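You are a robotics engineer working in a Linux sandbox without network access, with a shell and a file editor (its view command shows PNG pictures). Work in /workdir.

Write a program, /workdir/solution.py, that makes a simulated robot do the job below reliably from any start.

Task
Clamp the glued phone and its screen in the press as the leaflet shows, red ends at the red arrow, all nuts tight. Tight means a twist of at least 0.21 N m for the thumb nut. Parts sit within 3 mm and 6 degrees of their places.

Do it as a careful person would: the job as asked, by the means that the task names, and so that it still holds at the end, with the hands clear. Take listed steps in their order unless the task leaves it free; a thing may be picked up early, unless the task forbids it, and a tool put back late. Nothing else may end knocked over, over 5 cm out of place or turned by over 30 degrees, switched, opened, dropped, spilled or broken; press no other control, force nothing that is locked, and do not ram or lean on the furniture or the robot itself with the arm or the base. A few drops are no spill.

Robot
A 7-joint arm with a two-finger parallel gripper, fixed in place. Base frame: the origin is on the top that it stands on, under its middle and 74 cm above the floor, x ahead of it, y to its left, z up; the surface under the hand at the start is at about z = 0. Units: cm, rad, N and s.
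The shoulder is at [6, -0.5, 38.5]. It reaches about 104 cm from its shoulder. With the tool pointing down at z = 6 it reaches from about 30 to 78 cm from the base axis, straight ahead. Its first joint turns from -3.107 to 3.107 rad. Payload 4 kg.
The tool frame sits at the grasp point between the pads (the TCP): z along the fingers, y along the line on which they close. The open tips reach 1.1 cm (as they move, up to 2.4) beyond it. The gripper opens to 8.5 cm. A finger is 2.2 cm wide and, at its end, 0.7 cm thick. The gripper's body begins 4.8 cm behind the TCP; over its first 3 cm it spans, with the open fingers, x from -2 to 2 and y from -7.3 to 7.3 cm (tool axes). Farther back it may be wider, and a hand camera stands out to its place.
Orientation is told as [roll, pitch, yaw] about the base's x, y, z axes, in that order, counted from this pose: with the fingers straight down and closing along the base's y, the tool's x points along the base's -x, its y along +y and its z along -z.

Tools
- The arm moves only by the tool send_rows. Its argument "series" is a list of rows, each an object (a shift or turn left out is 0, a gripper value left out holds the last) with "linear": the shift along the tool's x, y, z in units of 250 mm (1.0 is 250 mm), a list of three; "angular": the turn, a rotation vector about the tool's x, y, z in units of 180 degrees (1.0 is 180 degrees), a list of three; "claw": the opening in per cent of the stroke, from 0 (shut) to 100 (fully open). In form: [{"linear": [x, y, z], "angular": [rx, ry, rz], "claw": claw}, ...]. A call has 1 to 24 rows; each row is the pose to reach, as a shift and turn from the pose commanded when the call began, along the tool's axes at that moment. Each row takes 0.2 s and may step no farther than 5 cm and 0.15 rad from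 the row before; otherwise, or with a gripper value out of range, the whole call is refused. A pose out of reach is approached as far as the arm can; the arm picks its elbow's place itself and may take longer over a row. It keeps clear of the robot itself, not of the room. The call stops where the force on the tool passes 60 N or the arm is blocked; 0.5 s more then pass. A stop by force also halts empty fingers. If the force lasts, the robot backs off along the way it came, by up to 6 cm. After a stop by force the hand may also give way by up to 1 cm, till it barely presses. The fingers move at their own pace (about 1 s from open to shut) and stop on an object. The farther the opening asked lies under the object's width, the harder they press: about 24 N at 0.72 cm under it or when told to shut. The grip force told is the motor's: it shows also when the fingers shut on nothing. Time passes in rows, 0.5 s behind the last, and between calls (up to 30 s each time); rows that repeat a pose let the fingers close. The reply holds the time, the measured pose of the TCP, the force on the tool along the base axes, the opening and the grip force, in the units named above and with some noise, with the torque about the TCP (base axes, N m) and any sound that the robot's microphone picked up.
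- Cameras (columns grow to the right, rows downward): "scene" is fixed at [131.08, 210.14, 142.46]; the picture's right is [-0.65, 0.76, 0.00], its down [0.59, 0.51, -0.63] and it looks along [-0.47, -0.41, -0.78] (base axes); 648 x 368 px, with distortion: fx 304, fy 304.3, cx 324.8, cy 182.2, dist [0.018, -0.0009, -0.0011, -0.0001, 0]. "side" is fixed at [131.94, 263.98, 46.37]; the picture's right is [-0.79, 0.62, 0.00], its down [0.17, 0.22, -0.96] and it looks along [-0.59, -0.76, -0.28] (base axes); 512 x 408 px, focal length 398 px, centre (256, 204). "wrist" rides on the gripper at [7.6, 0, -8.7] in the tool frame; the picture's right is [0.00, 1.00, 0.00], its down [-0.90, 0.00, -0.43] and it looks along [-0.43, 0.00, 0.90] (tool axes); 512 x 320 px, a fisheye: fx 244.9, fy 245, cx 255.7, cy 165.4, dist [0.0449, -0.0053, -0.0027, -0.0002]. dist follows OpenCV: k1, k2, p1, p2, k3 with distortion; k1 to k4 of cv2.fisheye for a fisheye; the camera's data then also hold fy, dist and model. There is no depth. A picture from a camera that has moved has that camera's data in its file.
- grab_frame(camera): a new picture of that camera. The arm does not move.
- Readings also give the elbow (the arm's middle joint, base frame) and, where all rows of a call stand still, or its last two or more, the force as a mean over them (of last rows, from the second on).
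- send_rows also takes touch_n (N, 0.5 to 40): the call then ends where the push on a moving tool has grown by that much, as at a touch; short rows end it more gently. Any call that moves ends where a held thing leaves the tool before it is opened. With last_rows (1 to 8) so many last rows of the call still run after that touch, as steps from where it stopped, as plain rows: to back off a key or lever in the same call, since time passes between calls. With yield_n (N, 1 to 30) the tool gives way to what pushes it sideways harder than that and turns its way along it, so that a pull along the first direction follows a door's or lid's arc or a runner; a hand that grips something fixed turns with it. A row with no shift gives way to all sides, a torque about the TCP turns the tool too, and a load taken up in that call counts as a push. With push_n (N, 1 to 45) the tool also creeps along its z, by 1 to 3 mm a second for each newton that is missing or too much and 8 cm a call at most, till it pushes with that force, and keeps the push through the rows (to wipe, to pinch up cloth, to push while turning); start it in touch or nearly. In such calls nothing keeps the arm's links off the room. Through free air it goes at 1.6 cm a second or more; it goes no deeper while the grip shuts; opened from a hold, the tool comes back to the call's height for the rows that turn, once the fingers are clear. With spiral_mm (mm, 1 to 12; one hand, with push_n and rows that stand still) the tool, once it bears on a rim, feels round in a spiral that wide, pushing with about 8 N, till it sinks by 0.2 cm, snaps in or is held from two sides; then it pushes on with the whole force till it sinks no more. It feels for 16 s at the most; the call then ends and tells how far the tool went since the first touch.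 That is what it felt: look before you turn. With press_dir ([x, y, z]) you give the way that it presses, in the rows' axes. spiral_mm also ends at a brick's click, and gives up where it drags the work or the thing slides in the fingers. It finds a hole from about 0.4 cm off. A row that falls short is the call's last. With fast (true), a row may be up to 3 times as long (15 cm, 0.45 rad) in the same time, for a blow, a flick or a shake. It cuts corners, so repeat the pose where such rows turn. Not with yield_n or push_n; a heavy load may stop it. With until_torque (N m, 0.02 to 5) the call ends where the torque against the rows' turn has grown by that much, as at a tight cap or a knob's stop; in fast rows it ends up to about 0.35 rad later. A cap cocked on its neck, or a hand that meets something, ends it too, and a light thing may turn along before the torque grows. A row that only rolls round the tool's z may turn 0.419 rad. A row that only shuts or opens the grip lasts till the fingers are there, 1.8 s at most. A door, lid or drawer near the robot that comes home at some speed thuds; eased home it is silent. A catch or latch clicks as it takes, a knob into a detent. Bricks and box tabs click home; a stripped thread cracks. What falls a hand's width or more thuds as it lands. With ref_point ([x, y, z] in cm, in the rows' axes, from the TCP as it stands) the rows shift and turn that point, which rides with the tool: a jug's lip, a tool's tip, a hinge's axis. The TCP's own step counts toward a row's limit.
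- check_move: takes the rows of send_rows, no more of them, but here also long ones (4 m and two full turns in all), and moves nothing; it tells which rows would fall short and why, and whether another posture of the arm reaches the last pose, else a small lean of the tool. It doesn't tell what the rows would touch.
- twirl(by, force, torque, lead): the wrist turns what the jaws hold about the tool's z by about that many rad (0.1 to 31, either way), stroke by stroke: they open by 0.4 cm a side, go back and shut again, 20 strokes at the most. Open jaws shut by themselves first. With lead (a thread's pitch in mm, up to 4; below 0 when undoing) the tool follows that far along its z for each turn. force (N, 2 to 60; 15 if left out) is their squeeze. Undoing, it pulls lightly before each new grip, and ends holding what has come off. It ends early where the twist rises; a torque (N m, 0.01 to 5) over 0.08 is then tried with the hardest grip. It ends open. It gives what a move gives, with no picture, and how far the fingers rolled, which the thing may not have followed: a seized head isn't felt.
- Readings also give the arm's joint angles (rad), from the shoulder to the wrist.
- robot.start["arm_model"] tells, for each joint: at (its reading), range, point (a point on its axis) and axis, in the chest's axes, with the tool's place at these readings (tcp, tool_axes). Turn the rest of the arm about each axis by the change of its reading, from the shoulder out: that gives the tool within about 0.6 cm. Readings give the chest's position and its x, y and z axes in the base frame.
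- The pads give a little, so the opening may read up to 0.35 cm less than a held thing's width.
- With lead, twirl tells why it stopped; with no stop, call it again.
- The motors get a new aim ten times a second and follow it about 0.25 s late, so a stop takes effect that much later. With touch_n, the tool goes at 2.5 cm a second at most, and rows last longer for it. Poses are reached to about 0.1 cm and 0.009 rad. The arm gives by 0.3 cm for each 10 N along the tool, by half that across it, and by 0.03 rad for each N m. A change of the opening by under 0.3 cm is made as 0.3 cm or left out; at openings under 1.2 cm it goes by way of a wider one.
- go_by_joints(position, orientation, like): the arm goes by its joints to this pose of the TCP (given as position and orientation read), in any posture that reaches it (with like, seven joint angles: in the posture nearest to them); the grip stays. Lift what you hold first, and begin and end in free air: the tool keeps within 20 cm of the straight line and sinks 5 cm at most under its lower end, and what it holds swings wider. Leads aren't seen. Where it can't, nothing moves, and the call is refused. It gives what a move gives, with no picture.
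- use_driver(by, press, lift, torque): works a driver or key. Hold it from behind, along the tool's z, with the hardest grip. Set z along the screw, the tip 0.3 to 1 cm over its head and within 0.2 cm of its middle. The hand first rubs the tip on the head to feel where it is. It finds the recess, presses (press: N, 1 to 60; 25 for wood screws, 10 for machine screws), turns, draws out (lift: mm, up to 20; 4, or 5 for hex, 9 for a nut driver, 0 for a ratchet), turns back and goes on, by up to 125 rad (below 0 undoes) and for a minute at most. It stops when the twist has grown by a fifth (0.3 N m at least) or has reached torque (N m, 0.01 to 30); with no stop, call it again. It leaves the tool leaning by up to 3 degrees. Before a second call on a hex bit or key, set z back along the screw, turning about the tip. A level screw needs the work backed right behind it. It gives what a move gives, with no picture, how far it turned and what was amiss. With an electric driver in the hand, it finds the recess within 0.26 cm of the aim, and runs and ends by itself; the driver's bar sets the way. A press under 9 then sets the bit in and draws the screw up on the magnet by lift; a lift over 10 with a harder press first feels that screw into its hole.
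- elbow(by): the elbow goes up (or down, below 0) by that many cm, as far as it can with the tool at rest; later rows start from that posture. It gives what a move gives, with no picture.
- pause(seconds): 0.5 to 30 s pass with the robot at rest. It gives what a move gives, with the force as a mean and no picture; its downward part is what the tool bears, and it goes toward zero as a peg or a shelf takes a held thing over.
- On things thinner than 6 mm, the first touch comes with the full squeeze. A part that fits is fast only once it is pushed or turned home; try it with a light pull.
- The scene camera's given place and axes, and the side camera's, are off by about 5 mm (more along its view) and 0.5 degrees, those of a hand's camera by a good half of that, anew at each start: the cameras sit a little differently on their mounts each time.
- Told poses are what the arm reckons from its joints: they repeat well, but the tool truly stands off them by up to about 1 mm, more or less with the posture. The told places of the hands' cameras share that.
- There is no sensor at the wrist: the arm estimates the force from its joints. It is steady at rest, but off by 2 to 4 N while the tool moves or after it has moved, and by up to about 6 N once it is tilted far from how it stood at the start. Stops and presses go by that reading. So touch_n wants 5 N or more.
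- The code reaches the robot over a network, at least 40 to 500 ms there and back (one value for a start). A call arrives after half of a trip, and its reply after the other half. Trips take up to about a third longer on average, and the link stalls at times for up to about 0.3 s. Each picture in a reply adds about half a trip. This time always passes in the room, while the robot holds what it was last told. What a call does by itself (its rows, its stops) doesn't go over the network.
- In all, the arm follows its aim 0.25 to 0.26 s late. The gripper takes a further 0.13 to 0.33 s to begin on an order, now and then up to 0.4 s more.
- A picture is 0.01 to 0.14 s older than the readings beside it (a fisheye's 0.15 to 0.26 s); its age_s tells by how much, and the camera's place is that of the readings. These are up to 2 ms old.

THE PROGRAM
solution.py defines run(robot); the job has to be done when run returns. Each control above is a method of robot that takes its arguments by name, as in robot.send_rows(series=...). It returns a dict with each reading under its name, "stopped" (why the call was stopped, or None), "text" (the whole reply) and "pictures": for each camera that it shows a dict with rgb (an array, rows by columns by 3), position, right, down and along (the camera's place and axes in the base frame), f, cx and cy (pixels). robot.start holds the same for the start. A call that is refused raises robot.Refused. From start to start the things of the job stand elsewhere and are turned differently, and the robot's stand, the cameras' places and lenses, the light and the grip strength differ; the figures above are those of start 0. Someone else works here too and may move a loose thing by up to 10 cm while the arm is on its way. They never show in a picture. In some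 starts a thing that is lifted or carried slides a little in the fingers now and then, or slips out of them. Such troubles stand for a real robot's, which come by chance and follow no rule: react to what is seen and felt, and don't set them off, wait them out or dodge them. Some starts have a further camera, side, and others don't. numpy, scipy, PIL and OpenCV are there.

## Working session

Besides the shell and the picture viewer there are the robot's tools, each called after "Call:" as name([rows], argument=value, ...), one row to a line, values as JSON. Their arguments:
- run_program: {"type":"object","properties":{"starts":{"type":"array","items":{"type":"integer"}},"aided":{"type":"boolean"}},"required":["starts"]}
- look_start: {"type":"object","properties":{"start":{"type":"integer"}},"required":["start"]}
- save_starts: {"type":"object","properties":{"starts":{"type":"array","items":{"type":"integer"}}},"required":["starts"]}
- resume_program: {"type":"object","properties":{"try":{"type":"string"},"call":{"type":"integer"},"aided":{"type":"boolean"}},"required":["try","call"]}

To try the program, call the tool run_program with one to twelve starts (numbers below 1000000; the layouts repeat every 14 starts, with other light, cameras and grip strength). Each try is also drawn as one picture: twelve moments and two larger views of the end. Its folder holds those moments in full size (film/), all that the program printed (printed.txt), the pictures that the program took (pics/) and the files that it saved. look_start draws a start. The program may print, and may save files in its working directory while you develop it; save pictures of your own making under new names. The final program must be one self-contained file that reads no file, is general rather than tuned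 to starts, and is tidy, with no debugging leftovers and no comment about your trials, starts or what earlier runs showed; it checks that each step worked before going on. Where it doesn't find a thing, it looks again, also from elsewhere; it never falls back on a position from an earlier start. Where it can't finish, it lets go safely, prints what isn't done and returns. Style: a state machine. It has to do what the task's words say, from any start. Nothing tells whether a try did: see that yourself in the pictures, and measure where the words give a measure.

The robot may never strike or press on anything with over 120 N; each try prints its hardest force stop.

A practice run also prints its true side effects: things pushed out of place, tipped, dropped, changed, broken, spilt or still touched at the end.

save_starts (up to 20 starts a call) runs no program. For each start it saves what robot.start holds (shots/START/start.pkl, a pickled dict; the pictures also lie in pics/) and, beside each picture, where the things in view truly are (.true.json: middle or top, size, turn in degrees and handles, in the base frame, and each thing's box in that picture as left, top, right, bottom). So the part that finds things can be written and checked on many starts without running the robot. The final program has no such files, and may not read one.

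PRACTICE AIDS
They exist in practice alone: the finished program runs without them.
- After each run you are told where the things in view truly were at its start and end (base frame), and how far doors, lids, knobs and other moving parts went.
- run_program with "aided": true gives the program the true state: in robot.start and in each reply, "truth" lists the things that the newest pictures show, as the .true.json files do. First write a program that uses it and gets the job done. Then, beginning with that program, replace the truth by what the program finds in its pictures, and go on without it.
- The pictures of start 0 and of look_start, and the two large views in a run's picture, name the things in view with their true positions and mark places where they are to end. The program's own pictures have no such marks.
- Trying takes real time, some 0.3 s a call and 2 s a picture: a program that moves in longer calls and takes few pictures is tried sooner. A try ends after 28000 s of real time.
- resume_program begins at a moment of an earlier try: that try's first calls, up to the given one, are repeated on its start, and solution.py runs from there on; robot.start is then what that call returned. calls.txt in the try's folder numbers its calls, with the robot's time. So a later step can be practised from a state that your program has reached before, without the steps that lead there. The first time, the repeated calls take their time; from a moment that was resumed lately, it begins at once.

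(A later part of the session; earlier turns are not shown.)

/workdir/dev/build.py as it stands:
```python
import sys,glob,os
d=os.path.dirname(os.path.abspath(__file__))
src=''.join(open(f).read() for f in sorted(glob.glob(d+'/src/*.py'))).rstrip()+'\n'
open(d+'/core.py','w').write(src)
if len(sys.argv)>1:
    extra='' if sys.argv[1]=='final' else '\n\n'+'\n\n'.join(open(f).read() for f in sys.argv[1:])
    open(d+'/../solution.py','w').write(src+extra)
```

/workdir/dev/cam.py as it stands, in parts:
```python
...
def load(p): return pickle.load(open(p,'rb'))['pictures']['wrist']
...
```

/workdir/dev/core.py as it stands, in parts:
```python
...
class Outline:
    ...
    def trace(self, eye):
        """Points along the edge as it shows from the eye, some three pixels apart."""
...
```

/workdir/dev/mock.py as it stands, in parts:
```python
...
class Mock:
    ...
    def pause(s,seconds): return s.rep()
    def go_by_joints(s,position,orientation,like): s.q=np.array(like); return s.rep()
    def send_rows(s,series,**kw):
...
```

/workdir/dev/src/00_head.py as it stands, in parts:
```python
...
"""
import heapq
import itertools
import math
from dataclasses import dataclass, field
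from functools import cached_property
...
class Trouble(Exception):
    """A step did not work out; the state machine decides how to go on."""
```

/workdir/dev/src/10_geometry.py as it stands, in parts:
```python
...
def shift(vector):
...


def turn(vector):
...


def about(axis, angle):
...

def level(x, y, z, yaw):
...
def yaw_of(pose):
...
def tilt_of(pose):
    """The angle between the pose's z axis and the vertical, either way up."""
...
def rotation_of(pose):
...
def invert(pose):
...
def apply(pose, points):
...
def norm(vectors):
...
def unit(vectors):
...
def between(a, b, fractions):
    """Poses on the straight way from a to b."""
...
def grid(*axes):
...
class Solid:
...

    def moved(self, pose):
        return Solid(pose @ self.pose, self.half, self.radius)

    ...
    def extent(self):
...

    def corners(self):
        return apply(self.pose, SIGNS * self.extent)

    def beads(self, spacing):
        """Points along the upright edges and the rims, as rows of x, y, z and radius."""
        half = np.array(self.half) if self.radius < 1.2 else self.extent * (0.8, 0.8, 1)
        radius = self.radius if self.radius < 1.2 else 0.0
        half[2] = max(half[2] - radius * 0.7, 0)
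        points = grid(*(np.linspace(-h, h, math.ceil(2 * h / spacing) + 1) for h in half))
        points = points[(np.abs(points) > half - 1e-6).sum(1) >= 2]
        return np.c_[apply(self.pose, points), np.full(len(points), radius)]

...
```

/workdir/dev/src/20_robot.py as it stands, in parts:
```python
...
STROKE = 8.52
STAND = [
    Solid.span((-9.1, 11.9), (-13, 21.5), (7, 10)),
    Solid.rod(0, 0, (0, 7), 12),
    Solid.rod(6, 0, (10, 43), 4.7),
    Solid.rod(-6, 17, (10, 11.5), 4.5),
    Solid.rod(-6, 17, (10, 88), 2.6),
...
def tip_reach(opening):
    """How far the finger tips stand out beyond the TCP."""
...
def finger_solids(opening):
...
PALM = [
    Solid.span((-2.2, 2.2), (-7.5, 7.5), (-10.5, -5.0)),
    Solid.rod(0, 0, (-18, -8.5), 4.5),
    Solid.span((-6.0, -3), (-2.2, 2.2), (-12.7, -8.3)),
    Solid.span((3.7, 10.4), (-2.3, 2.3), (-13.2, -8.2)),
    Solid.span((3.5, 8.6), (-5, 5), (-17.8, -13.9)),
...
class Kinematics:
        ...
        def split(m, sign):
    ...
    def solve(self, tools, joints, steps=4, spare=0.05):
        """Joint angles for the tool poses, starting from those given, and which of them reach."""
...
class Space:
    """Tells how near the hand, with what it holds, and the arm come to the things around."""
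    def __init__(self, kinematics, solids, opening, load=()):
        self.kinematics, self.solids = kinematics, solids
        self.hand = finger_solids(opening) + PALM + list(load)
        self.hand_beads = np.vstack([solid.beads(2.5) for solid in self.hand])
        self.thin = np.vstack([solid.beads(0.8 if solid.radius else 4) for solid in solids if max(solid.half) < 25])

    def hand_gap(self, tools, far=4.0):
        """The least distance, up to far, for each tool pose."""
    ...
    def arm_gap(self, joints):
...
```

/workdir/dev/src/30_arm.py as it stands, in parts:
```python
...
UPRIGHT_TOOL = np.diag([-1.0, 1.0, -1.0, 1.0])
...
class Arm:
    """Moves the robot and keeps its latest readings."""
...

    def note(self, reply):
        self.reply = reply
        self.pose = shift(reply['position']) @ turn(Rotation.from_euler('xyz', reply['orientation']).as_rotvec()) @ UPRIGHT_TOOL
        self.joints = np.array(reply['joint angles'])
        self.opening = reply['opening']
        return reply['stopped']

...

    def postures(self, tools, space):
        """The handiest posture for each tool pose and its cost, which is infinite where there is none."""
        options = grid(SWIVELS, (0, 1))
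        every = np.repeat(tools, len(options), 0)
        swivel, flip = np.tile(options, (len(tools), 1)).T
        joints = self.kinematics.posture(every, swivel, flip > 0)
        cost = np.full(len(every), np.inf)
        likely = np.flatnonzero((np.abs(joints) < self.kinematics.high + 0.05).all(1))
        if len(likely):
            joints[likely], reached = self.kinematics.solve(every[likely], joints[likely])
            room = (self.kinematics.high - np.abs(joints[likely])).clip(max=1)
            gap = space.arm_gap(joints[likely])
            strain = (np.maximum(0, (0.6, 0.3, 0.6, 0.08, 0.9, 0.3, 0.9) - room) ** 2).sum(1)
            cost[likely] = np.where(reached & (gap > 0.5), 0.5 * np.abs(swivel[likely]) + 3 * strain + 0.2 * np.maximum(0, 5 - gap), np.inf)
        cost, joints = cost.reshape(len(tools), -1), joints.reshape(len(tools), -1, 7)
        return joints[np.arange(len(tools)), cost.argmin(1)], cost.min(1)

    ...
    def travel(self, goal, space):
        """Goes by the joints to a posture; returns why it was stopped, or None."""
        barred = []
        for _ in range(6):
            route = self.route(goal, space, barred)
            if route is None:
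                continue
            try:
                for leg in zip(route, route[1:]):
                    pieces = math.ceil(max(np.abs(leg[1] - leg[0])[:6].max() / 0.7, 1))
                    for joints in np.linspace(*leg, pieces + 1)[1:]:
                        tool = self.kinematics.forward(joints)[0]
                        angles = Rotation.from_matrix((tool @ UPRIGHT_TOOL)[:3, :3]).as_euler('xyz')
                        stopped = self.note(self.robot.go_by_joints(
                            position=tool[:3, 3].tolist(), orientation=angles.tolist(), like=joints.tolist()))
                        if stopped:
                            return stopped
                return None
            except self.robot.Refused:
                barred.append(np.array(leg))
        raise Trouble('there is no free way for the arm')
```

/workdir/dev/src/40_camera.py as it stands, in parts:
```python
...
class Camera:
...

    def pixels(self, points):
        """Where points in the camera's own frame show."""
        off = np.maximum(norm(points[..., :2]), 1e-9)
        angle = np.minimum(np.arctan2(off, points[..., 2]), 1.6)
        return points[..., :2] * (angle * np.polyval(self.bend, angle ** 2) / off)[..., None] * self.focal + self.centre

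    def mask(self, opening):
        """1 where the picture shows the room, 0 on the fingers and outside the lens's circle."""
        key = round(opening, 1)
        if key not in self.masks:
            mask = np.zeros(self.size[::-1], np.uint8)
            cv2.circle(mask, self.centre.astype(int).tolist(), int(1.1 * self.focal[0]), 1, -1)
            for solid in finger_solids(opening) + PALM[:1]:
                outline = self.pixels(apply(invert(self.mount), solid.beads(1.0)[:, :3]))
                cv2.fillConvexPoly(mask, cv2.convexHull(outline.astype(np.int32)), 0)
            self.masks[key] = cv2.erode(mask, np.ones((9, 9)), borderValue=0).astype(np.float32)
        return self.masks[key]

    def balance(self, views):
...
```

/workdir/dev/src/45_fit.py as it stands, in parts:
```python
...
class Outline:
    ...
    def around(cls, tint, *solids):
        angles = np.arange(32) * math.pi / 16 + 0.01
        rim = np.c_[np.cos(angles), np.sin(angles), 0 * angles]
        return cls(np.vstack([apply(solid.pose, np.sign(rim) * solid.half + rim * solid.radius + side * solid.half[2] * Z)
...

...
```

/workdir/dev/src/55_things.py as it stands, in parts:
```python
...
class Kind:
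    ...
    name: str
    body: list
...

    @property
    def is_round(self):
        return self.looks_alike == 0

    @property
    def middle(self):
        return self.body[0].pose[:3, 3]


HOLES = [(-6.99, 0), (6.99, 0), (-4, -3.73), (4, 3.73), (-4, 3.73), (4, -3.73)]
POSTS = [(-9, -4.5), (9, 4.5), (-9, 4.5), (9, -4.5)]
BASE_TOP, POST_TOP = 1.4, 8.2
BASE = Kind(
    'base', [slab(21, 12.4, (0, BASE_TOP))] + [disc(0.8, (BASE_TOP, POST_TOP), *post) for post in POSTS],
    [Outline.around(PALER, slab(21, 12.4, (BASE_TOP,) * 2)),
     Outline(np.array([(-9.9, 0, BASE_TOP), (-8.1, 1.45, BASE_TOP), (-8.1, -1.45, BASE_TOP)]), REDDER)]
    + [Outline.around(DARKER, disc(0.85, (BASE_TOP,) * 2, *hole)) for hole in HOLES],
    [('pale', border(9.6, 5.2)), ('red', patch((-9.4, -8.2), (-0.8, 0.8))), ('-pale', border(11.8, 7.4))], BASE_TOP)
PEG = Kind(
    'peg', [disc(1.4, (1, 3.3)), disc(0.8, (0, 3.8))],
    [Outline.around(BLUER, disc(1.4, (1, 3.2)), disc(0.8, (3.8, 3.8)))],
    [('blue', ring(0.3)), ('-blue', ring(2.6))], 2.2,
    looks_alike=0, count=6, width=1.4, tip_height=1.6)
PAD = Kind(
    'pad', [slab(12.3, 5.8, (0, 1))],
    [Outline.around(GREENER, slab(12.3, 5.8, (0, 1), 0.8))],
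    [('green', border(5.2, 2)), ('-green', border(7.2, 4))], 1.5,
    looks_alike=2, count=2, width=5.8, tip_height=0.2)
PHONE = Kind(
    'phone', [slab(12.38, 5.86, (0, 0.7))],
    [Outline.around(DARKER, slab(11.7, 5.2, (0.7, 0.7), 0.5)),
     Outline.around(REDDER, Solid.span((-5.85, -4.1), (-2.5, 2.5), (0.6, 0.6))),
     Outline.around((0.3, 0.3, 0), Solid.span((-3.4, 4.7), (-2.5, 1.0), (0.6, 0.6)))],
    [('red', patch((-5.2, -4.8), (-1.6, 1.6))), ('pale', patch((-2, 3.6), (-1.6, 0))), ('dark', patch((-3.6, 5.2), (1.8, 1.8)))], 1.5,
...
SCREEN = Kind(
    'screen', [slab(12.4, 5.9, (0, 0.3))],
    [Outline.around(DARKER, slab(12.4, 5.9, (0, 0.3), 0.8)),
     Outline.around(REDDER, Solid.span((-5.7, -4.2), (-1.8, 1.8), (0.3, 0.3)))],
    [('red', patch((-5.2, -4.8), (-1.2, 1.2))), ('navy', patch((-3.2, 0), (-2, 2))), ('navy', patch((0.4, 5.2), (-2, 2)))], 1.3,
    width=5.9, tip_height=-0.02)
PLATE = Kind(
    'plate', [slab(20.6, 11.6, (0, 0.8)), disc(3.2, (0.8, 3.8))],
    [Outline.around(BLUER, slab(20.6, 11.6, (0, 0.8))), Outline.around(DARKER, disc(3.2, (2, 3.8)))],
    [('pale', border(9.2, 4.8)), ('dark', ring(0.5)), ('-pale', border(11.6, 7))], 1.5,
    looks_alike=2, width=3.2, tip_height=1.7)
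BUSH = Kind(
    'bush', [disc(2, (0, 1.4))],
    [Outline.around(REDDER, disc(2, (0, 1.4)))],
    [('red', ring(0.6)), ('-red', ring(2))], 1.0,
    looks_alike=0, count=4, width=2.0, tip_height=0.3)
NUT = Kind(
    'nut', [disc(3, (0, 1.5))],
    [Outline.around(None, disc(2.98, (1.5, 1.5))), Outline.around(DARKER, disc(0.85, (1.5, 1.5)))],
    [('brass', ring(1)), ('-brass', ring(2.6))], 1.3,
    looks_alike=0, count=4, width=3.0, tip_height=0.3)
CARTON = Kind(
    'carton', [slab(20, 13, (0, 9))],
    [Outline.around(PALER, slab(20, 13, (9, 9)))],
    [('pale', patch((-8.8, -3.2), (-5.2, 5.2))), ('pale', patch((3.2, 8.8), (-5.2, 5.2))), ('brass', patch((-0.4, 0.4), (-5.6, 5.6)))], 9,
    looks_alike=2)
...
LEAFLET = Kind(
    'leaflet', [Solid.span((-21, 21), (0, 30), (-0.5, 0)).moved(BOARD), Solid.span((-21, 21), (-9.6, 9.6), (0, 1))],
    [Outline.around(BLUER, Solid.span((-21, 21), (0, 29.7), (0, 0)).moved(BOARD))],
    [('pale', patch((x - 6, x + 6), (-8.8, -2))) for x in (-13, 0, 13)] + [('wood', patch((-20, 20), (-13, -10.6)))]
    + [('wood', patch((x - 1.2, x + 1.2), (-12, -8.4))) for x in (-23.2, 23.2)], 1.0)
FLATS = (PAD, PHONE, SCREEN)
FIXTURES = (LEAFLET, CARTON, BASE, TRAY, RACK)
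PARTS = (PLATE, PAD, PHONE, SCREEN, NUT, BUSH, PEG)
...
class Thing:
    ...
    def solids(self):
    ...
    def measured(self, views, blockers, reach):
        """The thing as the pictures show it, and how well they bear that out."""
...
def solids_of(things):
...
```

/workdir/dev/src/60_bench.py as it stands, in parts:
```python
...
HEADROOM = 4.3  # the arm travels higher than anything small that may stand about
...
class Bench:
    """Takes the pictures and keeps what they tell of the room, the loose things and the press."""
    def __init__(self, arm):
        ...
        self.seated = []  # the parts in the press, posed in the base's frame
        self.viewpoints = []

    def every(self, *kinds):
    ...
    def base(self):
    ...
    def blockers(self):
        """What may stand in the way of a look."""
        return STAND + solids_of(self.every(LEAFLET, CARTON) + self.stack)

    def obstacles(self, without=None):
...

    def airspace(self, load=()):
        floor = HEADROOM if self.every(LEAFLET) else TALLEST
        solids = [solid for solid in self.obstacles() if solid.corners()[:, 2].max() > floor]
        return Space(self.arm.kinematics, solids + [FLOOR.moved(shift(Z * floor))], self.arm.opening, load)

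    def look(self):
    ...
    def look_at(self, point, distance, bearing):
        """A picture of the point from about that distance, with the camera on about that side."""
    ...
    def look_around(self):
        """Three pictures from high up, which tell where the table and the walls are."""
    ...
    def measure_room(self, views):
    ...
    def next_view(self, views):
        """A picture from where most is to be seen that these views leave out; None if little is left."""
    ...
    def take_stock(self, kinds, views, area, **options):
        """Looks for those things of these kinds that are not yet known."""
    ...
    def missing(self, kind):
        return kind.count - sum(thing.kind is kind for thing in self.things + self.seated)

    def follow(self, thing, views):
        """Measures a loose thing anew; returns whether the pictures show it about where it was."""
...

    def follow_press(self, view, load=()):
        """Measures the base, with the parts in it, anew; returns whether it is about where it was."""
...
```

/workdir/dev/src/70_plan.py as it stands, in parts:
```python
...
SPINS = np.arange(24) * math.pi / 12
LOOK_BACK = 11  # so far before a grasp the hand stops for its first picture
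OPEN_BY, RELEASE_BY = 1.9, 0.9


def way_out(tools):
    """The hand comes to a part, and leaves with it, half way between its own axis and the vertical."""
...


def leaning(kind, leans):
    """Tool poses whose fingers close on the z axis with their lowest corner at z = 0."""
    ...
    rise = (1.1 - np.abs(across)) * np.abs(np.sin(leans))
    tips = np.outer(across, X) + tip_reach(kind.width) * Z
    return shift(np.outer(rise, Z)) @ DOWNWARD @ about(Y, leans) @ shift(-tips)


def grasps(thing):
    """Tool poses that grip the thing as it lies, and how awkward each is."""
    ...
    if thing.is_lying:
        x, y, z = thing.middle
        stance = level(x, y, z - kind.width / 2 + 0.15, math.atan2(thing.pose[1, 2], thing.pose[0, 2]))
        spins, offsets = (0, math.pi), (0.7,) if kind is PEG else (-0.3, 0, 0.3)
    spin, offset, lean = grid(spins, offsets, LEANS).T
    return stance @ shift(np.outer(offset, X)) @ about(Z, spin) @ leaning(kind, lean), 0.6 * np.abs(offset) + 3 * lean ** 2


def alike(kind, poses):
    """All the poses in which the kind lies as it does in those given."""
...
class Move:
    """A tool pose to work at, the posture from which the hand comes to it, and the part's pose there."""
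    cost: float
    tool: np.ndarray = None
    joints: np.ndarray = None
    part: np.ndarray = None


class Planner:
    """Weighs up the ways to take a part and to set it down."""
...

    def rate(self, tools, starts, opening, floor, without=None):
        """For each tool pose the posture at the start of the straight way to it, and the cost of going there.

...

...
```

```bash
cd /workdir && python3 - <<'E'
p='dev/src/00_head.py'; s=open(p).read()
s=s.replace("import heapq\n","import copy\nimport heapq\n").replace("from dataclasses import dataclass, field","from dataclasses import dataclass")
s=s.rstrip()+'''


class Dropped(Trouble):
    """The held part has left the fingers."""


'''
open(p,'w').write(s)

p='dev/src/30_arm.py'; s=open(p).read()
a=s.index("    def note(self"); b=s.index("    def postures(self")
s=s[:a]+'''    def note(self, reply, may_stop=False):
        """Takes over a reply's readings; returns why the call was stopped, where a stop is in order."""
        self.pose = shift(reply['position']) @ turn(Rotation.from_euler('xyz', reply['orientation']).as_rotvec()) @ UPRIGHT_TOOL
        self.joints = np.array(reply['joint angles'])
        self.opening = reply['opening']
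        stopped = reply.get('stopped')
        if stopped and 'left the tool' in stopped:
            raise Dropped(stopped)
        if stopped and not may_stop:
            raise Trouble(stopped)
        return stopped

    def rest(self, seconds=0.5):
        self.note(self.robot.pause(seconds=seconds))

    def send(self, poses, opening=None, **options):
        claw = {} if opening is None else {'claw': float(np.clip(100 * opening / STROKE, 0, 100))}
        rows = [{'linear': (step[:3, 3] / 25).tolist(), 'angular': (rotation_of(step) / math.pi).tolist(), **claw}
                for step in invert(self.pose) @ np.asarray(poses)]
        return self.note(self.robot.send_rows(series=rows, **options), may_stop=bool(options))

    def glide(self, target, stride=1.5, **options):
        """Moves the tool straight to the target; returns whether a touch, if one was asked for, ended the move."""
        step = invert(self.pose) @ target
        count = math.ceil(max(norm(step[:3, 3]) / stride, norm(rotation_of(step)) / 0.08, 1))
        poses = between(self.pose, target, np.arange(1, count + 1) / count)
        for first in range(0, count, 24):
            if self.send(poses[first:first + 24], **options):
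                return True
        if 'push_n' not in options and norm(self.pose[:3, 3] - target[:3, 3]) > 0.6:
            raise Trouble('the arm fell short')
        return False

    def grip(self, opening):
        self.send([self.pose] * 2, opening)

    def pressing(self, force):
        """The options that make a call push straight down."""
        return {'push_n': force, 'press_dir': (-self.pose[2, :3]).tolist()}

    def feel_for_hole(self):
        self.send([self.pose] * 3, spiral_mm=4, **self.pressing(10))

    def twirl(self, angle, torque, lead):
        """Turns what is between the fingers; returns whether the torque was reached, and how far they rolled."""
        reply = self.robot.twirl(by=angle, force=20, torque=torque, lead=lead)
        stopped = self.note(reply, may_stop=True)
        return bool(stopped) and 'torque asked for' in stopped, reply['fingers rolled']

'''+s[b:]
s=s.replace('"""Goes by the joints to a posture; returns why it was stopped, or None."""','"""Goes by the joints to a posture, on a way that is free."""')
s=s.replace('''                        stopped = self.note(self.robot.go_by_joints(
                            position=tool[:3, 3].tolist(), orientation=angles.tolist(), like=joints.tolist()))
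                        if stopped:
                            return stopped
                return None
''','''                        self.note(self.robot.go_by_joints(
                            position=tool[:3, 3].tolist(), orientation=angles.tolist(), like=joints.tolist()))
                return
''')
open(p,'w').write(s)

p='dev/src/40_camera.py'; s=open(p).read()
s=s.replace('''            for solid in finger_solids(opening) + PALM[:1]:
                outline = self.pixels(apply(invert(self.mount), solid.beads(1.0)[:, :3]))
                cv2.fillConvexPoly(mask, cv2.convexHull(outline.astype(np.int32)), 0)
            self.masks[key] = cv2.erode(mask, np.ones((9, 9)), borderValue=0).astype(np.float32)
        return self.masks[key]
''','''            self.masks[key] = self.uncovered(finger_solids(opening) + PALM[:1]) * cv2.erode(mask, np.ones((9, 9)), borderValue=0)
        return self.masks[key]

    def uncovered(self, solids):
        """1 where the picture is clear of these solids, which ride with the tool."""
        mask = np.ones(self.size[::-1], np.float32)
        for solid in solids:
            outline = self.pixels(apply(invert(self.mount @ self.correction), solid.skin()))
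            cv2.fillConvexPoly(mask, cv2.convexHull(outline.astype(np.int32)), 0)
        return cv2.erode(mask, np.ones((7, 7)))
''')
s=s.replace("key = round(opening, 1)\n","key = round(opening, 1), self.correction.tobytes()\n")
s=s.replace('''    def pixels(self, points):
        eye = self.eye''','''    def without(self, load):
        """The same picture with what the hand holds left out."""
        view = copy.copy(self)
        view.mask = self.mask * self.camera.uncovered(load)
        return view

    def pixels(self, points):
        eye = self.eye''')
open(p,'w').write(s)

p='dev/src/10_geometry.py'; s=open(p).read()
s=s.replace('''    def beads(self, spacing):''','''    def skin(self):
        """Points round the upper and the lower rim."""
        rim = about(Z, np.arange(32) * math.pi / 16 + 0.01)[:, :3, 0]
        rim = np.sign(rim) * self.half + rim * self.radius
        rim = np.r_[rim, (rim + np.roll(rim, 1, 0)) / 2]
        return apply(self.pose, np.r_[rim - self.half[2] * Z, rim + self.half[2] * Z])

    def beads(self, spacing):''')
open(p,'w').write(s)

p='dev/src/45_fit.py'; s=open(p).read()
a=s.index("        angles = np.arange(32)"); b=s.index("    def moved(self")
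s=s[:a]+"        return cls(np.vstack([solid.skin() for solid in solids]), tint)\n\n"+s[b:]
open(p,'w').write(s)

p='dev/src/55_things.py'; s=open(p).read()
s=s.replace('''    @property
    def middle(self):
        return self.body[0].pose[:3, 3]
''','''    @property
    def middle(self):
        return self.body[0].pose[:3, 3]

    @property
    def opaque(self):
        return self.body[1:] if self is PLATE else self.body
''')
open(p,'w').write(s)

p='dev/src/60_bench.py'; s=open(p).read()
s=s.replace('''        return STAND + solids_of(self.every(LEAFLET, CARTON) + self.stack)
''','''        press = self.stack if self.every(BASE) else []
        return STAND + [solid.moved(thing.pose) for thing in self.every(LEAFLET, CARTON) + press for solid in thing.kind.opaque]
''')
s=s.replace('''        self.viewpoints = []
''','''        self.held = None  # the part in the hand, posed in the tool's frame
        self.viewpoints = []
''')
s=s.replace('''    def airspace(self, load=()):''','''    def airspace(self):''')
s=s.replace("self.arm.opening, load)","self.arm.opening,\n                     self.held.solids if self.held else ())")
s=s.replace("for thing in self.things + self.seated)","for thing in self.things + self.seated + [self.held] * bool(self.held))")
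a=s.index("    def follow_press(")
s=s[:a]+'''    def past_load(self, view):
        return view.without([solid.moved(self.held.pose) for solid in self.held.kind.opaque]) if self.held else view

    def follow_press(self, view):
        """Measures the base, with the parts in it, anew; returns whether it is about where it was."""
        outlines = BASE.outlines + [outline.moved(part.pose) for part in self.seated for outline in part.kind.outlines
                                    if part.kind not in FLATS]
        pose, support = fit(outlines, self.base.pose, [self.past_load(view)], (0.5, 0.5, 0.05, 0, 0, 0.03),
                            self.blockers() + self.base.solids, 0.5)
        if support > 0.5:
            self.base.pose = pose
        return support > 0.5

    def follow_held(self, view):
        """Measures how the part sits in the fingers; returns whether the picture shows it there."""
        kind = self.held.kind
        pads = view.tool @ shift(Z * (tip_reach(view.opening) - 0.5))
        slack = (0.4, 0.02, 0.4, 0.01, 0.1, 0.1 if kind is PLATE else 0.01)
        pose, support = fit(kind.outlines, view.tool @ self.held.pose, [view], slack, reach=0.7, frame=pads)
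        if support > 0.5:
            self.held.pose = invert(view.tool) @ pose
        return support > 0.5


'''
open(p,'w').write(s)

p='dev/src/70_plan.py'; s=open(p).read()
a=s.index("def way_out("); b=s.index("def leaning(")
s=s[:a]+'''def ways_out(tools):
    """Straight ways to a part and away with it: between the hand's axis and the vertical, or bent away from the stand."""
    back = -tools[:, :3, 2]
    places, plate = tools[:, :2, 3], STAND[0].corners()[:, :2]
    away = np.c_[unit(places - np.clip(places, plate.min(0) + 2, plate.max(0) - 2)), np.zeros(len(tools))]
    return LOOK_BACK * unit(np.array([unit(back + Z), back, unit(back + Z) + 0.5 * away, back + 0.5 * away]))


'''+s[b:]
s=s.replace('''def leaning(kind, leans):''','''def leaning(opening, leans):''').replace("tip_reach(kind.width) * Z\n    return shift(np.outer(rise","tip_reach(opening) * Z\n    return shift(np.outer(rise").replace("@ leaning(kind, lean)","@ leaning(kind.width, lean)")
s=s.replace('''    """A tool pose to work at, the posture from which the hand comes to it, and the part's pose there."""
    cost: float
    tool: np.ndarray = None
    joints: np.ndarray = None
    part: np.ndarray = None
''','''    """A tool pose to work at, the way from there to where the hand comes from, and the posture at that place."""
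    cost: float = np.inf
    tool: np.ndarray = None
    way: np.ndarray = None
    joints: np.ndarray = None


def cheapest(moves):
    return min(moves, key=lambda move: move.cost, default=Move())
''')
a=s.index("    def rate(self")
s=s[:a]+'''    def rate(self, tools, ways, extra, opening, floor, thing=None):
        """Those of the tool poses that the hand can get to on one of the ways, the cheapest first.

        The finger tips may go down to the floor, and so are not kept off what lies lower. The thing
        is what they go for: it is not in their way, but has to get clear of the stand itself.
        """
        kinematics = self.arm.kinematics
        space = Space(kinematics, [solid for solid in self.bench.obstacles(thing) if solid.top > floor + 0.3], opening)
        body = np.vstack([solid.corners() for solid in space.hand[4:]])
        lowest = (tools[:, 2, :3] @ body.T).min(1) + tools[:, 2, 3]
        index = np.flatnonzero(np.isfinite(extra) & (lowest > floor + 1.2) & (tools[:, 2, 2] < -0.4))
        joints, costs = self.arm.postures(tools[index], space)
        moves, left = [], np.isfinite(costs)
        for number, way in enumerate(ways[:, index]):
            chosen = np.flatnonzero(left)
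            shifts = shift(np.multiply.outer((0, 0.12, 0.3, 0.45, 0.65, 1), way[chosen]))
            gap = np.min([space.hand_gap(moved @ tools[index[chosen]], 2.0) for moved in shifts], axis=0)
            if thing:
                gap = np.minimum(gap, STAND[0].distance(apply(shifts, thing.solids[0].skin())).min((0, 2), initial=2.0))
            starts, reached = kinematics.solve(shifts[-1] @ tools[index[chosen]], joints[chosen], steps=6)
            fine = reached & (gap > 0.2) & (space.arm_gap(starts) > 0.5)
            total = costs[chosen] + extra[index[chosen]] + 2 * np.maximum(0, 1.5 - gap) ** 2 + 0.1 * number
            moves += [Move(total[i], tools[index[chosen[i]]], way[chosen[i]], starts[i]) for i in np.flatnonzero(fine)]
            left[chosen[fine & (gap > 1)]] = False
            if not left.any():
                break
        return sorted(moves, key=lambda move: move.cost)

    def placing(self, held, goals, height, extra=0.0, thing=None):
        """The best way to set the held part down on one of the goals, coming from where its underside is that high."""
        kind = held.kind
        tools, floor = goals @ invert(held.pose), Thing(kind, goals[0]).underside
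        tips = np.vstack([solid.corners() for solid in finger_solids(kind.width)[:2]])
        lifts = np.clip(floor - 0.1 - (tools[:, 2, :3] @ tips.T).min(1) - tools[:, 2, 3], 0, None)
        extra = extra + 3 * tilt_of(tools) ** 2 + np.where(lifts < (1.2 if kind in (BUSH, NUT) else 0.3), lifts, np.inf)
        ways = np.outer(height - floor - lifts, Z)[None]
        return cheapest(self.rate(shift(np.outer(lifts, Z)) @ tools, ways, extra, kind.width + RELEASE_BY, floor, thing))

    def seating(self, held, seat, thing=None):
        goals = alike(held.kind, self.bench.base.pose @ seat)
        upright = tilt_of(goals @ invert(held.pose)) < 0.12
        return self.placing(held, goals, POST_TOP + 1.6, np.where(upright | (held.kind is not NUT), 0, np.inf), thing)

    def parking(self, held):
        """The best way to set the held part down on a free and handy spot of the table, to take it anew there."""
        kind, table = held.kind, self.bench.table
        radius, azimuth = grid(np.arange(34, 67, 3), np.arange(-1.8, 1.8, 0.07)).T
        spots = self.arm.kinematics.shoulder * (1, 1, 0) + radius[:, None] * about(Z, azimuth)[:, :3, 0]
        room = np.min([solid.distance(spots + 0.5 * Z) for solid in self.bench.obstacles()], axis=0)
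        edge = (table.extent[:2] - np.abs(apply(invert(table.pose), spots)[:, :2])).min(1)
        room = np.minimum(room, edge - 3) - max(norm(kind.body[0].extent[:2]), 2.5)
        costs = np.where(room > 0.8, 0.02 * norm(spots - self.arm.pose[:3, 3]) + 0.4 * np.maximum(0, 4 - room), np.inf)
        best = Move()
        for index in np.argsort(costs)[:12]:
            if costs[index] < best.cost:
                goals = alike(kind, shift(spots[index])) if kind.is_round else shift(spots[index]) @ about(Z, SPINS)
                best = cheapest([best, self.placing(held, goals, HEADROOM + 2.2, costs[index])])
        return best

    def picking(self, thing, seat, tried):
        """The best way to take the thing, counting what it then costs to seat it or, failing that, to park it."""
        tools, awkward = grasps(thing)
        for tool in tried:
            awkward += 5 * (norm(tools[:, :3, 3] - tool[:3, 3]) + 3 * norm(rotation_of(invert(tool) @ tools)) < 1.4)
        best = Move()
        for pick in self.rate(tools, ways_out(tools), awkward, thing.kind.width + OPEN_BY, thing.underside, thing)[:24]:
            if pick.cost < best.cost:
                onward = self.seating(Thing(thing.kind, invert(pick.tool) @ thing.pose), seat, thing)
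                pick.cost += min(onward.cost, PARKING_COST)
                best = cheapest([best, pick])
        return best

    def turning(self, nut):
        """The best way to bring the fingers round a nut that sits on its post."""
        tools = nut.pose @ shift(Z * NUT.tip_height) @ about(Z, SPINS) @ leaning(NUT.width, np.zeros(1))
        return cheapest(self.rate(tools, np.tile(4 * Z, (1, len(tools), 1)), np.zeros(len(tools)), NUT.width + 1.2, POST_TOP))


'''
s=s.replace("OPEN_BY, RELEASE_BY = 1.9, 0.9\n","OPEN_BY, RELEASE_BY = 1.9, 0.9\nPARKING_COST = 10.0\n")
open(p,'w').write(s)

p='dev/src/10_geometry.py'; s=open(p).read()
s=s.replace('''    def corners(self):''','''    @property
    def top(self):
        return self.pose[2, 3] + np.abs(self.pose[2, :3]) @ self.extent

    def corners(self):''')
open(p,'w').write(s)
p='dev/src/60_bench.py'; s=open(p).read()
s=s.replace("if solid.corners()[:, 2].max() > floor]","if solid.top > floor]")
open(p,'w').write(s)
p='dev/src/55_things.py'; s=open(p).read()
s=s.replace('''    @property
    def slack(self):''','''    @property
    def underside(self):
        return self.middle[2] - (self.kind.width / 2 if self.is_lying else self.kind.middle[2])

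    @property
    def slack(self):''')
open(p,'w').write(s)
p='dev/src/70_plan.py'; s=open(p).read()
s=s.replace("""        x, y, z = thing.middle
        stance = level(x, y, z - kind.width / 2 + 0.15,""","""        stance = level(*thing.middle[:2], thing.underside + 0.15,""")
open(p,'w').write(s)
p='dev/src/20_robot.py'; s=open(p).read()
s=s.replace("np.vstack([solid.beads(0.8 if solid.radius else 4) for solid in solids if max(solid.half) < 25])","np.vstack([solid.beads(0.8 if solid.radius else 2.5) for solid in solids if max(solid.half) < 25])")
open(p,'w').write(s)
E
cat > dev/src/80_job.py <<'E'
# ---------------------------------------------------------------------------- the job

THREAD_PITCH = 1.25  # mm
TORQUE = 0.3  # N m, safely over the 0.21 asked for
NUT_HOME = 6.45


@dataclass
class Step:
    """A part goes to a seat in the base's frame; from the entry height on, pegs, posts or a hole guide it."""
    kind: Kind
    seat: np.ndarray
    entry: float


def leaflet_steps():
    layers = ((PAD, 1.4), (PHONE, 2.4), (SCREEN, 3.05), (PAD, 3.35))
    return ([Step(PEG, shift([x, y, 0.4]), BASE_TOP) for x, y in HOLES]
            + [Step(kind, shift(Z * height), 4.2) for kind, height in layers]
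            + [Step(PLATE, shift(Z * 4.3), POST_TOP)]
            + [Step(BUSH, shift([x, y, 5.1]), POST_TOP) for x, y in POSTS]
            + [Step(NUT, shift([x, y, 7.5]), POST_TOP) for x, y in POSTS])


class Job:
    """The state machine. Each state is a method that returns the next one, or None at the end."""

    def __init__(self, robot):
        self.arm = Arm(robot)
        self.bench = Bench(self.arm)
        self.planner = Planner(self.arm, self.bench)
        self.steps = leaflet_steps()
        self.part, self.move, self.views = None, None, []
        self.tried, self.setbacks = [], 0

    def run(self):
        state = self.survey
        while state:
            try:
                state = state()
            except (Trouble, self.arm.robot.Refused) as trouble:
                state = self.after_setback(trouble)

    def after_setback(self, trouble):
        print('Setback:', trouble)
        return None

    @property
    def step(self):
        return self.steps[0]

    def survey(self):
        arm, bench = self.arm, self.bench
        arm.glide(shift(Z * max(0, 38 - arm.pose[2, 3])) @ arm.pose)
        self.views = bench.look_around()
        while len(self.views) < 11 and (view := bench.next_view(self.views)):
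            self.views.append(view)
            bench.measure_room(self.views)
        bench.calibrate(self.views)
        bench.take_stock(FIXTURES, self.views, bench.table)
        return self.calibrate

    def calibrate(self):
        bench = self.bench
        close = [bench.look_at(bench.base.middle, distance, yaw_of(bench.base.pose) + side * math.pi / 2)
                 for side, distance in enumerate((30, 20, 22, 20))]
        bench.calibrate(close)
        bench.take_stock(FIXTURES + PARTS, self.views + close, bench.table)
        return self.choose

    def choose(self):
        if not self.steps:
            return None
        shoulder = self.arm.kinematics.shoulder
        for self.part in sorted(self.bench.every(self.step.kind), key=lambda part: abs(norm((part.middle - shoulder)[:2]) - 48)):
            self.move = self.planner.picking(self.part, self.step.seat, self.tried)
            if self.move.tool is not None:
                return self.take
        raise Trouble('no pick')

    def take(self):
        arm, bench, part, move = self.arm, self.bench, self.part, self.move
        planned, grasp = part.middle, invert(part.pose) @ move.tool
        arm.grip(part.kind.width + OPEN_BY)
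        arm.travel(move.joints, bench.airspace())
        views = []
        for share in (0.4, 0.15):
            views.append(bench.look())
            if not (bench.follow(part, views[-1:]) and bench.follow(part, views)):
                raise Trouble('lost')
            if norm(part.middle - planned) > 1.5:
                return self.choose
            if arm.glide(shift(share * move.way) @ part.pose @ grasp, 0.5, touch_n=10):
                raise Trouble('the hand met something')
        target = part.pose @ grasp
        arm.glide(target, 0.3, touch_n=8)
        if norm(arm.pose[:3, 3] - target[:3, 3]) > 0.35:
            raise Trouble('the fingers met something')
        arm.grip(part.kind.width - 1.0)
        if abs(arm.opening - part.kind.width + 0.1) > 0.35:
            raise Trouble(f'the fingers missed the {part.kind.name}')
        bench.things.remove(part)
        bench.held = Thing(part.kind, invert(grasp))
        arm.glide(shift(move.way) @ arm.pose, 1.0)
        return self.carry

    def check_hold(self, view):
        if not self.bench.follow_held(view):
            raise Trouble('hold')

    def carry(self):
        bench = self.bench
        self.check_hold(bench.look())
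        self.move, state = self.planner.seating(bench.held, self.step.seat), self.seat
        if self.move.cost > PARKING_COST:
            self.move, state = self.planner.parking(bench.held), self.park
        if self.move.tool is None:
            raise Trouble('no place')
        self.arm.travel(self.move.joints, bench.airspace())
        return state

    def park(self):
        arm, bench = self.arm, self.bench
        goal = self.move.tool @ bench.held.pose
        self.check_hold(bench.look())
        arm.glide(shift(Z) @ goal @ invert(bench.held.pose), 0.5, touch_n=8)
        arm.glide(shift(-0.1 * Z) @ goal @ invert(bench.held.pose), 0.15, touch_n=6)
        bench.things.append(Thing(bench.held.kind, arm.pose @ bench.held.pose))
        self.let_go()
        return self.choose

    def let_go(self):
        self.arm.grip(self.bench.held.kind.width + RELEASE_BY)
        self.bench.held = None
        self.arm.glide(shift(self.move.way) @ self.arm.pose, 1.0)

    def seat(self):
        arm, bench, step = self.arm, self.bench, self.step
        goal = invert(bench.base.pose) @ self.move.tool @ bench.held.pose

        def tool_at(height):
            return shift(Z * height) @ bench.base.pose @ goal @ invert(bench.held.pose)

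        def sunk():
            return Thing(step.kind, arm.pose @ bench.held.pose).underside - Thing(step.kind, bench.base.pose @ goal).underside < 0.3

        entry = step.entry - step.seat[2, 3]
        for clearance in (1.0, 0.5):
            view = bench.look()
            self.check_hold(view)
            if not bench.follow_press(view):
                raise Trouble('base lost')
            if arm.glide(tool_at(entry + clearance), 0.5, touch_n=10):
                raise Trouble('met something')
        arm.glide(tool_at(0.05 if step.kind in FLATS else -0.2), 0.15, touch_n=6 if step.kind.is_round else 10)
        if step.kind.is_round and not sunk():
            arm.feel_for_hole()
        self.check_hold(bench.look())
        if not sunk():
            raise Trouble('not seated')
        if step.kind is NUT:
            return self.screw
        self.let_go()
        return self.confirm

    def screw(self):
        arm, bench = self.arm, self.bench
        bench.held = None
        nut = Thing(NUT, bench.base.pose @ self.step.seat)
        for _ in range(8):
            tight, rolled = arm.twirl(4 * math.pi, TORQUE, THREAD_PITCH)
            view = bench.look()
            bench.follow_press(view)
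            pose, support = fit(NUT.outlines, shift(Z * (nut.pose[2, 3] - 7.5)) @ bench.base.pose @ self.step.seat, [view], (0.05, 0.05, 0.4, 0, 0, 0), reach=0.5)
            nut.pose = pose
            if tight:
                break
            arm.glide(level(*nut.pose[:3, 3], yaw_of(arm.pose)) @ shift(Z * NUT.tip_height) @ leaning(NUT.width, np.zeros(1))[0], 0.3)
        self.step.seat[2, 3] = nut.pose[2, 3]
        arm.glide(shift(4 * Z) @ arm.pose)
        return self.confirm

    def confirm(self):
        bench, step = self.bench, self.step
        view = bench.look()
        bench.follow_press(view)
        seen, support = Thing(step.kind, bench.base.pose @ step.seat).measured([view], bench.blockers() + bench.base.solids, 0.4)
        bench.seated.append(Thing(step.kind, step.seat))
        self.steps.pop(0)
        return self.choose


def run(robot):
    Job(robot).run()
E
cat > dev/trace.py <<'E'
import pickle, time, traceback
_log = open('log.txt', 'w'); _views = []; _job = [None]; _state = ['']; _t0 = time.time()
def _P(*a): print(*a, file=_log, flush=True)
def _f(v, n=2): return np.round(np.asarray(v, float), n).tolist()
_NAMES = {'base': 'press base', 'peg': 'stop peg', 'pad': 'silicone pad', 'phone': 'glued phone', 'screen': 'new screen', 'plate': 'clear press plate', 'bush': 'spring bush', 'nut': 'thumb nut'}
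_truth = [None]
def _vs_truth(kind, pose):
    ts = [t for t in _truth[0] or [] if t['name'] == _NAMES.get(kind.name)]
    if not ts: return ''
    c = apply(pose, [[0, 0, ts[0]['size'][2] / 2]])[0]; t = min(ts, key=lambda t: norm(c - t['centre']))
    return f"err {_f(c - t['centre'])} yaw {0 if kind.is_round else (math.degrees(yaw_of(pose)) - t['yaw'] + 90) % 180 - 90:.1f} tilt {math.degrees(tilt_of(pose)):.1f}/{t['tilt']}"
class _Robot:
    def __init__(s, r): s._r = r; s.start = r.start; s.Refused = r.Refused; s.n = 0
    def __getattr__(s, name):
        def call(**k):
            s.n += 1
            try: r = getattr(s._r, name)(**k)
            except s._r.Refused as e: _P(f'  #{s.n}', name, 'REFUSED', e); raise
            if name == 'grab_frame': _truth[0] = r.get('truth'); s.picture = r['pictures'][k['camera']]
            elif name != 'pause':
                opts = {a: b for a, b in k.items() if a not in ('series', 'position', 'orientation', 'like', 'press_dir')}
                if 'series' in k and 'claw' in k['series'][0]: opts['claw'] = round(k['series'][0]['claw'])
                if name != 'go_by_joints' or r.get('stopped') or _VERBOSE:
                    _P(f'  #{s.n}', name, opts or '', 't', round(r.get('time_s', 0)), _f(r.get('position', [])), 'F', _f(r.get('contact_force', []), 0), 'op', r.get('opening'), r.get('stopped') or '', *([r.get('fingers rolled'), r.get('strokes'), _f(r['ft_torque'])] if name == 'twirl' else []))
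                if 'short' in r.get('text', ''): _P('   TEXT', r['text'][:400].replace('\n', ' | '))
            return r
        return call
_VERBOSE = False
_fit = fit
def fit(outlines, pose, views, slack, *a, **k):
    p, s = _fit(outlines, pose, views, slack, *a, **k)
    if _state[0] not in ('survey', 'calibrate') or 'camera_slack' in k:
        kind = next(x for x in FIXTURES + PARTS if x.outlines[0] is outlines[0])
        _P(f'  fit {kind.name} v{len(_views) - 1}x{len(views)} s={s:.2f} d={_f(p[:3, 3] - pose[:3, 3])} r={_f(np.degrees(rotation_of(p @ invert(pose))), 1)} z={p[2, 3]:.2f}', _vs_truth(kind, p), *([_f(views[0].camera.correction[:3, 3]), _f(np.degrees(rotation_of(views[0].camera.correction)))] if 'camera_slack' in k else []))
    return p, s
_look = Bench.look
def _look2(self):
    v = _look(self); j = _job[0]
    _views.append(dict(picture=self.arm.robot.picture, tool=v.tool, opening=v.opening, joints=self.arm.joints, truth=_truth[0], state=_state[0], call=self.arm.robot.n, correction=self.camera.correction, gain=self.camera.gain,
                       things=[(t.kind.name, t.pose) for t in self.things], seated=[(t.kind.name, t.pose) for t in self.seated], held=self.held and (self.held.kind.name, self.held.pose), part=j.part and (j.part.kind.name, j.part.pose)))
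    return v
Bench.look = _look2
def _wrap(name):
    f = getattr(Job, name)
    def g(self, *a):
        _state[0] = name; _P(f'{name.upper()} #{self.arm.robot.n} {self.steps[0].kind.name if self.steps else ""} left {len(self.steps)} ({time.time() - _t0:.0f}s)', *a)
        r = f(self, *a)
        if name in ('choose', 'carry') and self.move is not None and self.move.tool is not None: _P(f'  move cost {self.move.cost:.1f} at {_f(self.move.tool[:3, 3], 1)} lean {math.degrees(tilt_of(self.move.tool)):.0f} q {_f(self.move.joints, 1)}')
        if name == 'calibrate': _P('  missing', {k.name: self.bench.missing(k) for k in FIXTURES + PARTS if self.bench.missing(k)}, 'walls', len(self.bench.walls))
        return r
    setattr(Job, name, g)
for _n in 'survey calibrate choose take carry park seat screw confirm after_setback search drag tighten make_room recover finish give_up inspect find_base'.split():
    if hasattr(Job, _n): _wrap(_n)
def run(robot):
    _job[0] = Job(_Robot(robot))
    if '_prepare' in globals(): _prepare(_job[0])
    try: _job[0].run()
    except Exception: _P(traceback.format_exc()); print(traceback.format_exc()[-600:])
    finally:
        b = _job[0].bench
        pickle.dump(dict(views=_views, table=b.table and (b.table.pose, b.table.half), walls=[(w.pose, w.half) for w in b.walls]), open('views.pkl', 'wb'))
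E
python3 dev/build.py dev/trace.py && cat > tmp/t14.py <<'E'
from data import *
from mock import Mock
import time,sys
K={k.name:k for k in FIXTURES+PARTS}
for n in range(14)[int(sys.argv[1])::2]:
    arm=Arm(Mock(n)); b=Bench(arm); b.table,b.walls,th=pickle.load(open(f'/workdir/tmp/bench{n}.pkl','rb')); b.things=[Thing(K[k],p) for k,p in th]; pl=Planner(arm,b); t0=time.time(); out=[]
    for t in b.things:
        if t.kind in FLATS and tilt_of(t.pose)<.075: t.pose=level(*t.pose[:2,3],round(t.pose[2,3]/1.2)*1.2,yaw_of(t.pose))
    for st in leaflet_steps():
        kind,seat=st.kind,st.seat
        if not b.every(kind): continue
        t=min(b.every(kind),key=lambda t:abs(np.hypot(t.pose[0,3]-6,t.pose[1,3])-48)); m=pl.picking(t,seat,[]); r=np.hypot(t.pose[0,3]-6,t.pose[1,3])
        if m.tool is None: out.append(f'{kind.name} r{r:.0f} NOPICK')
        else:
            held=Thing(kind,invert(m.tool)@t.pose); s=pl.seating(held,seat,t); o=''
            if s.cost>10: o=' park' if np.isfinite(pl.parking(held).cost) else ' NOPARK'
            if o or m.cost>3: out.append(f'{kind.name} r{r:.0f} l{np.degrees(tilt_of(m.tool)):.0f} c{m.cost:.0f}{o}')
        b.things.remove(t); b.seated.append(Thing(kind,seat@shift(Z*(-1.1 if kind is NUT else 0))))
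    print('L',n,'; '.join(out),f'{time.time()-t0:.0f}s',flush=True)
E
export OMP_NUM_THREADS=1 OPENBLAS_NUM_THREADS=1 && (./py tmp/t14.py 0 > tmp/o0 2>&1 & ./py tmp/t14.py 1 > tmp/o1 2>&1; wait; cat tmp/o0 tmp/o1)
```

```text
L 0  33s
L 2 screen r95 NOPICK 45s
Traceback (most recent call last):
  File "/workdir/tmp/t14.py", line 12, in <module>
    t=min(b.every(kind),key=lambda t:abs(np.hypot(t.pose[0,3]-6,t.pose[1,3])-48)); m=pl.picking(t,seat,[]); r=np.hypot(t.pose[0,3]-6,t.pose[1,3])
                                                                                     ~~~~~~~~~~^^^^^^^^^^^
  File "/workdir/dev/core.py", line 1239, in picking
    onward = self.seating(Thing(thing.kind, invert(pick.tool) @ thing.pose), seat, thing)
  File "/workdir/dev/core.py", line 1213, in seating
    return self.placing(held, goals, POST_TOP + 1.6, np.where(upright | (held.kind is not NUT), 0, np.inf), thing)
           ~~~~~~~~~~~~^^^^^^^^^^^^^^^^^^^^^^^^^^^^^^^^^^^^^^^^^^^^^^^^^^^^^^^^^^^^^^^^^^^^^^^^^^^^^^^^^^^^^^^^^^^
  File "/workdir/dev/core.py", line 1208, in placing
    return cheapest(self.rate(shift(np.outer(lifts, Z)) @ tools, ways, extra, kind.width + RELEASE_BY, floor, thing))
                    ~~~~~~~~~^^^^^^^^^^^^^^^^^^^^^^^^^^^^^^^^^^^^^^^^^^^^^^^^^^^^^^^^^^^^^^^^^^^^^^^^^^^^^^^^^^^^^^^
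  File "/workdir/dev/core.py", line 1183, in rate
    joints, costs = self.arm.postures(tools[index], space)
                    ~~~~~~~~~~~~~~~~~^^^^^^^^^^^^^^^^^^^^^
  File "/workdir/dev/core.py", line 383, in postures
    cost, joints = cost.reshape(len(tools), -1), joints.reshape(len(tools), -1, 7)
                   ~~~~~~~~~~~~^^^^^^^^^^^^^^^^
ValueError: cannot reshape array of size 0 into shape (0,newaxis)
L 1 pad r86 NOPICK 44s
L 3  40s
Traceback (most recent call last):
  File "/workdir/tmp/t14.py", line 12, in <module>
    t=min(b.every(kind),key=lambda t:abs(np.hypot(t.pose[0,3]-6,t.pose[1,3])-48)); m=pl.picking(t,seat,[]); r=np.hypot(t.pose[0,3]-6,t.pose[1,3])
                                                                                     ~~~~~~~~~~^^^^^^^^^^^
  File "/workdir/dev/core.py", line 1239, in picking
    onward = self.seating(Thing(thing.kind, invert(pick.tool) @ thing.pose), seat, thing)
  File "/workdir/dev/core.py", line 1213, in seating
    return self.placing(held, goals, POST_TOP + 1.6, np.where(upright | (held.kind is not NUT), 0, np.inf), thing)
           ~~~~~~~~~~~~^^^^^^^^^^^^^^^^^^^^^^^^^^^^^^^^^^^^^^^^^^^^^^^^^^^^^^^^^^^^^^^^^^^^^^^^^^^^^^^^^^^^^^^^^^^
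  File "/workdir/dev/core.py", line 1208, in placing
    return cheapest(self.rate(shift(np.outer(lifts, Z)) @ tools, ways, extra, kind.width + RELEASE_BY, floor, thing))
                    ~~~~~~~~~^^^^^^^^^^^^^^^^^^^^^^^^^^^^^^^^^^^^^^^^^^^^^^^^^^^^^^^^^^^^^^^^^^^^^^^^^^^^^^^^^^^^^^^
  File "/workdir/dev/core.py", line 1183, in rate
    joints, costs = self.arm.postures(tools[index], space)
                    ~~~~~~~~~~~~~~~~~^^^^^^^^^^^^^^^^^^^^^
  File "/workdir/dev/core.py", line 383, in postures
    cost, joints = cost.reshape(len(tools), -1), joints.reshape(len(tools), -1, 7)
                   ~~~~~~~~~~~~^^^^^^^^^^^^^^^^
ValueError: cannot reshape array of size 0 into shape (0,newaxis)
```

```bash
cd /workdir && python3 - <<'E'
p='dev/src/70_plan.py'; s=open(p).read()
s=s.replace("        joints, costs = self.arm.postures(tools[index], space)\n        moves, left","        if not len(index):\n            return []\n        joints, costs = self.arm.postures(tools[index], space)\n        moves, left")
s=s.replace("            chosen = np.flatnonzero(left)\n","            chosen = np.flatnonzero(left)\n            if not len(chosen):\n                break\n").replace("            if not left.any():\n                break\n","")
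open(p,'w').write(s)
E
python3 dev/build.py dev/trace.py
export OMP_NUM_THREADS=1 OPENBLAS_NUM_THREADS=1 && (./py tmp/t14.py 0 > tmp/o0 2>&1 & ./py tmp/t14.py 1 > tmp/o1 2>&1; wait; cat tmp/o0 tmp/o1)
```

```text
L 0  32s
L 2 screen r95 NOPICK 39s
L 4 phone r24 l24 c13 park; screen r26 l36 c16 park; nut r50 l0 c10 park; nut r43 l0 c10 park 34s
L 6 phone r20 l36 c7; screen r24 l40 c15 park; nut r52 l0 c10 park 44s
L 8 phone r25 NOPICK 42s
L 10 phone r16 l24 c11 park 41s
L 12 peg r91 l36 c4 36s
L 1 pad r86 NOPICK 37s
L 3  40s
L 5 peg r10 l36 c4; nut r47 l0 c10 park 36s
L 7 peg r79 l36 c4; nut r62 l0 c10 park 41s
L 9 pad r86 NOPICK 41s
L 11 pad r94 NOPICK 36s
L 13 peg r94 l48 c6; screen r32 l0 c4; plate r92 l48 c4 37s
```

Call:
run_program(starts=[0], aided=true)

```text
start 0: the program ran to its end; ended at 171 s after 66 calls; force stops 0; side effects: gp stop1 is still touched; picture: runs/012_start0/film.png
truly, at the start (base frame, cm): press base middle [42.2, 27.0, 4.1], turned 155.0 degrees; silicone pad middle [77.2, 18.4, 0.5], turned -71.0 degrees; glued phone middle [63.9, 40.1, 1.6], turned -144.0 degrees; new screen middle [76.4, 49.1, 1.3], turned -144.0 degrees; silicone pad middle [59.8, 8.4, 0.5], turned -173.0 degrees; clear press plate middle [44.6, -15.0, 1.9], turned -143.0 degrees; stop peg middle [27.4, -3.6, 1.9], turned -179.0 degrees; stop peg middle [58.7, -7.5, 1.9], turned -164.0 degrees; stop peg middle [32.8, 19.2, 1.9], turned -171.0 degrees; stop peg middle [61.5, 21.9, 1.9], turned -136.0 degrees; stop peg middle [73.2, 8.9, 1.9], turned -46.0 degrees; stop peg middle [32.6, -7.8, 1.9], turned 136.0 degrees; spring bush middle [31.5, -24.8, 0.7], turned 8.0 degrees; spring bush middle [28.7, 10.7, 0.7], turned -165.0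 degrees; spring bush middle [21.4, -2.2, 0.7], turned 137.0 degrees; spring bush middle [28.8, -15.8, 0.7], turned -162.0 degrees
truly, at the end (base frame, cm): press base middle [42.2, 27.0, 4.1], turned 155.0 degrees; silicone pad middle [77.2, 18.4, 0.5], turned -71.0 degrees; glued phone middle [63.9, 40.1, 1.6], turned -144.0 degrees; new screen middle [76.4, 49.1, 1.3], turned -144.0 degrees; silicone pad middle [59.8, 8.4, 0.5], turned -173.0 degrees; clear press plate middle [44.6, -15.0, 1.9], turned -143.0 degrees; stop peg middle [48.5, 24.2, 4.2], turned -38.0 degrees; stop peg middle [61.5, 21.9, 1.9], turned -136.0 degrees; stop peg middle [73.2, 8.9, 1.9], turned -46.0 degrees; thumb nut middle [70.5, 12.8, 0.8], turned 120.0 degrees; thumb nut middle [50.8, 12.1, 0.8], turned 100.0 degrees; thumb nut middle [54.9, -4.0, 0.8], turned -17.0 degrees; stop stand middle [36.1, 2.1, 0.8], turned -135.0 degrees; stacking board middle [72.7, 41.0, 0.6], turned -144.0 degrees; press leaflet middle [78.2, -9.4, 13.3], turned -135.0 degrees
Setback: hold
```

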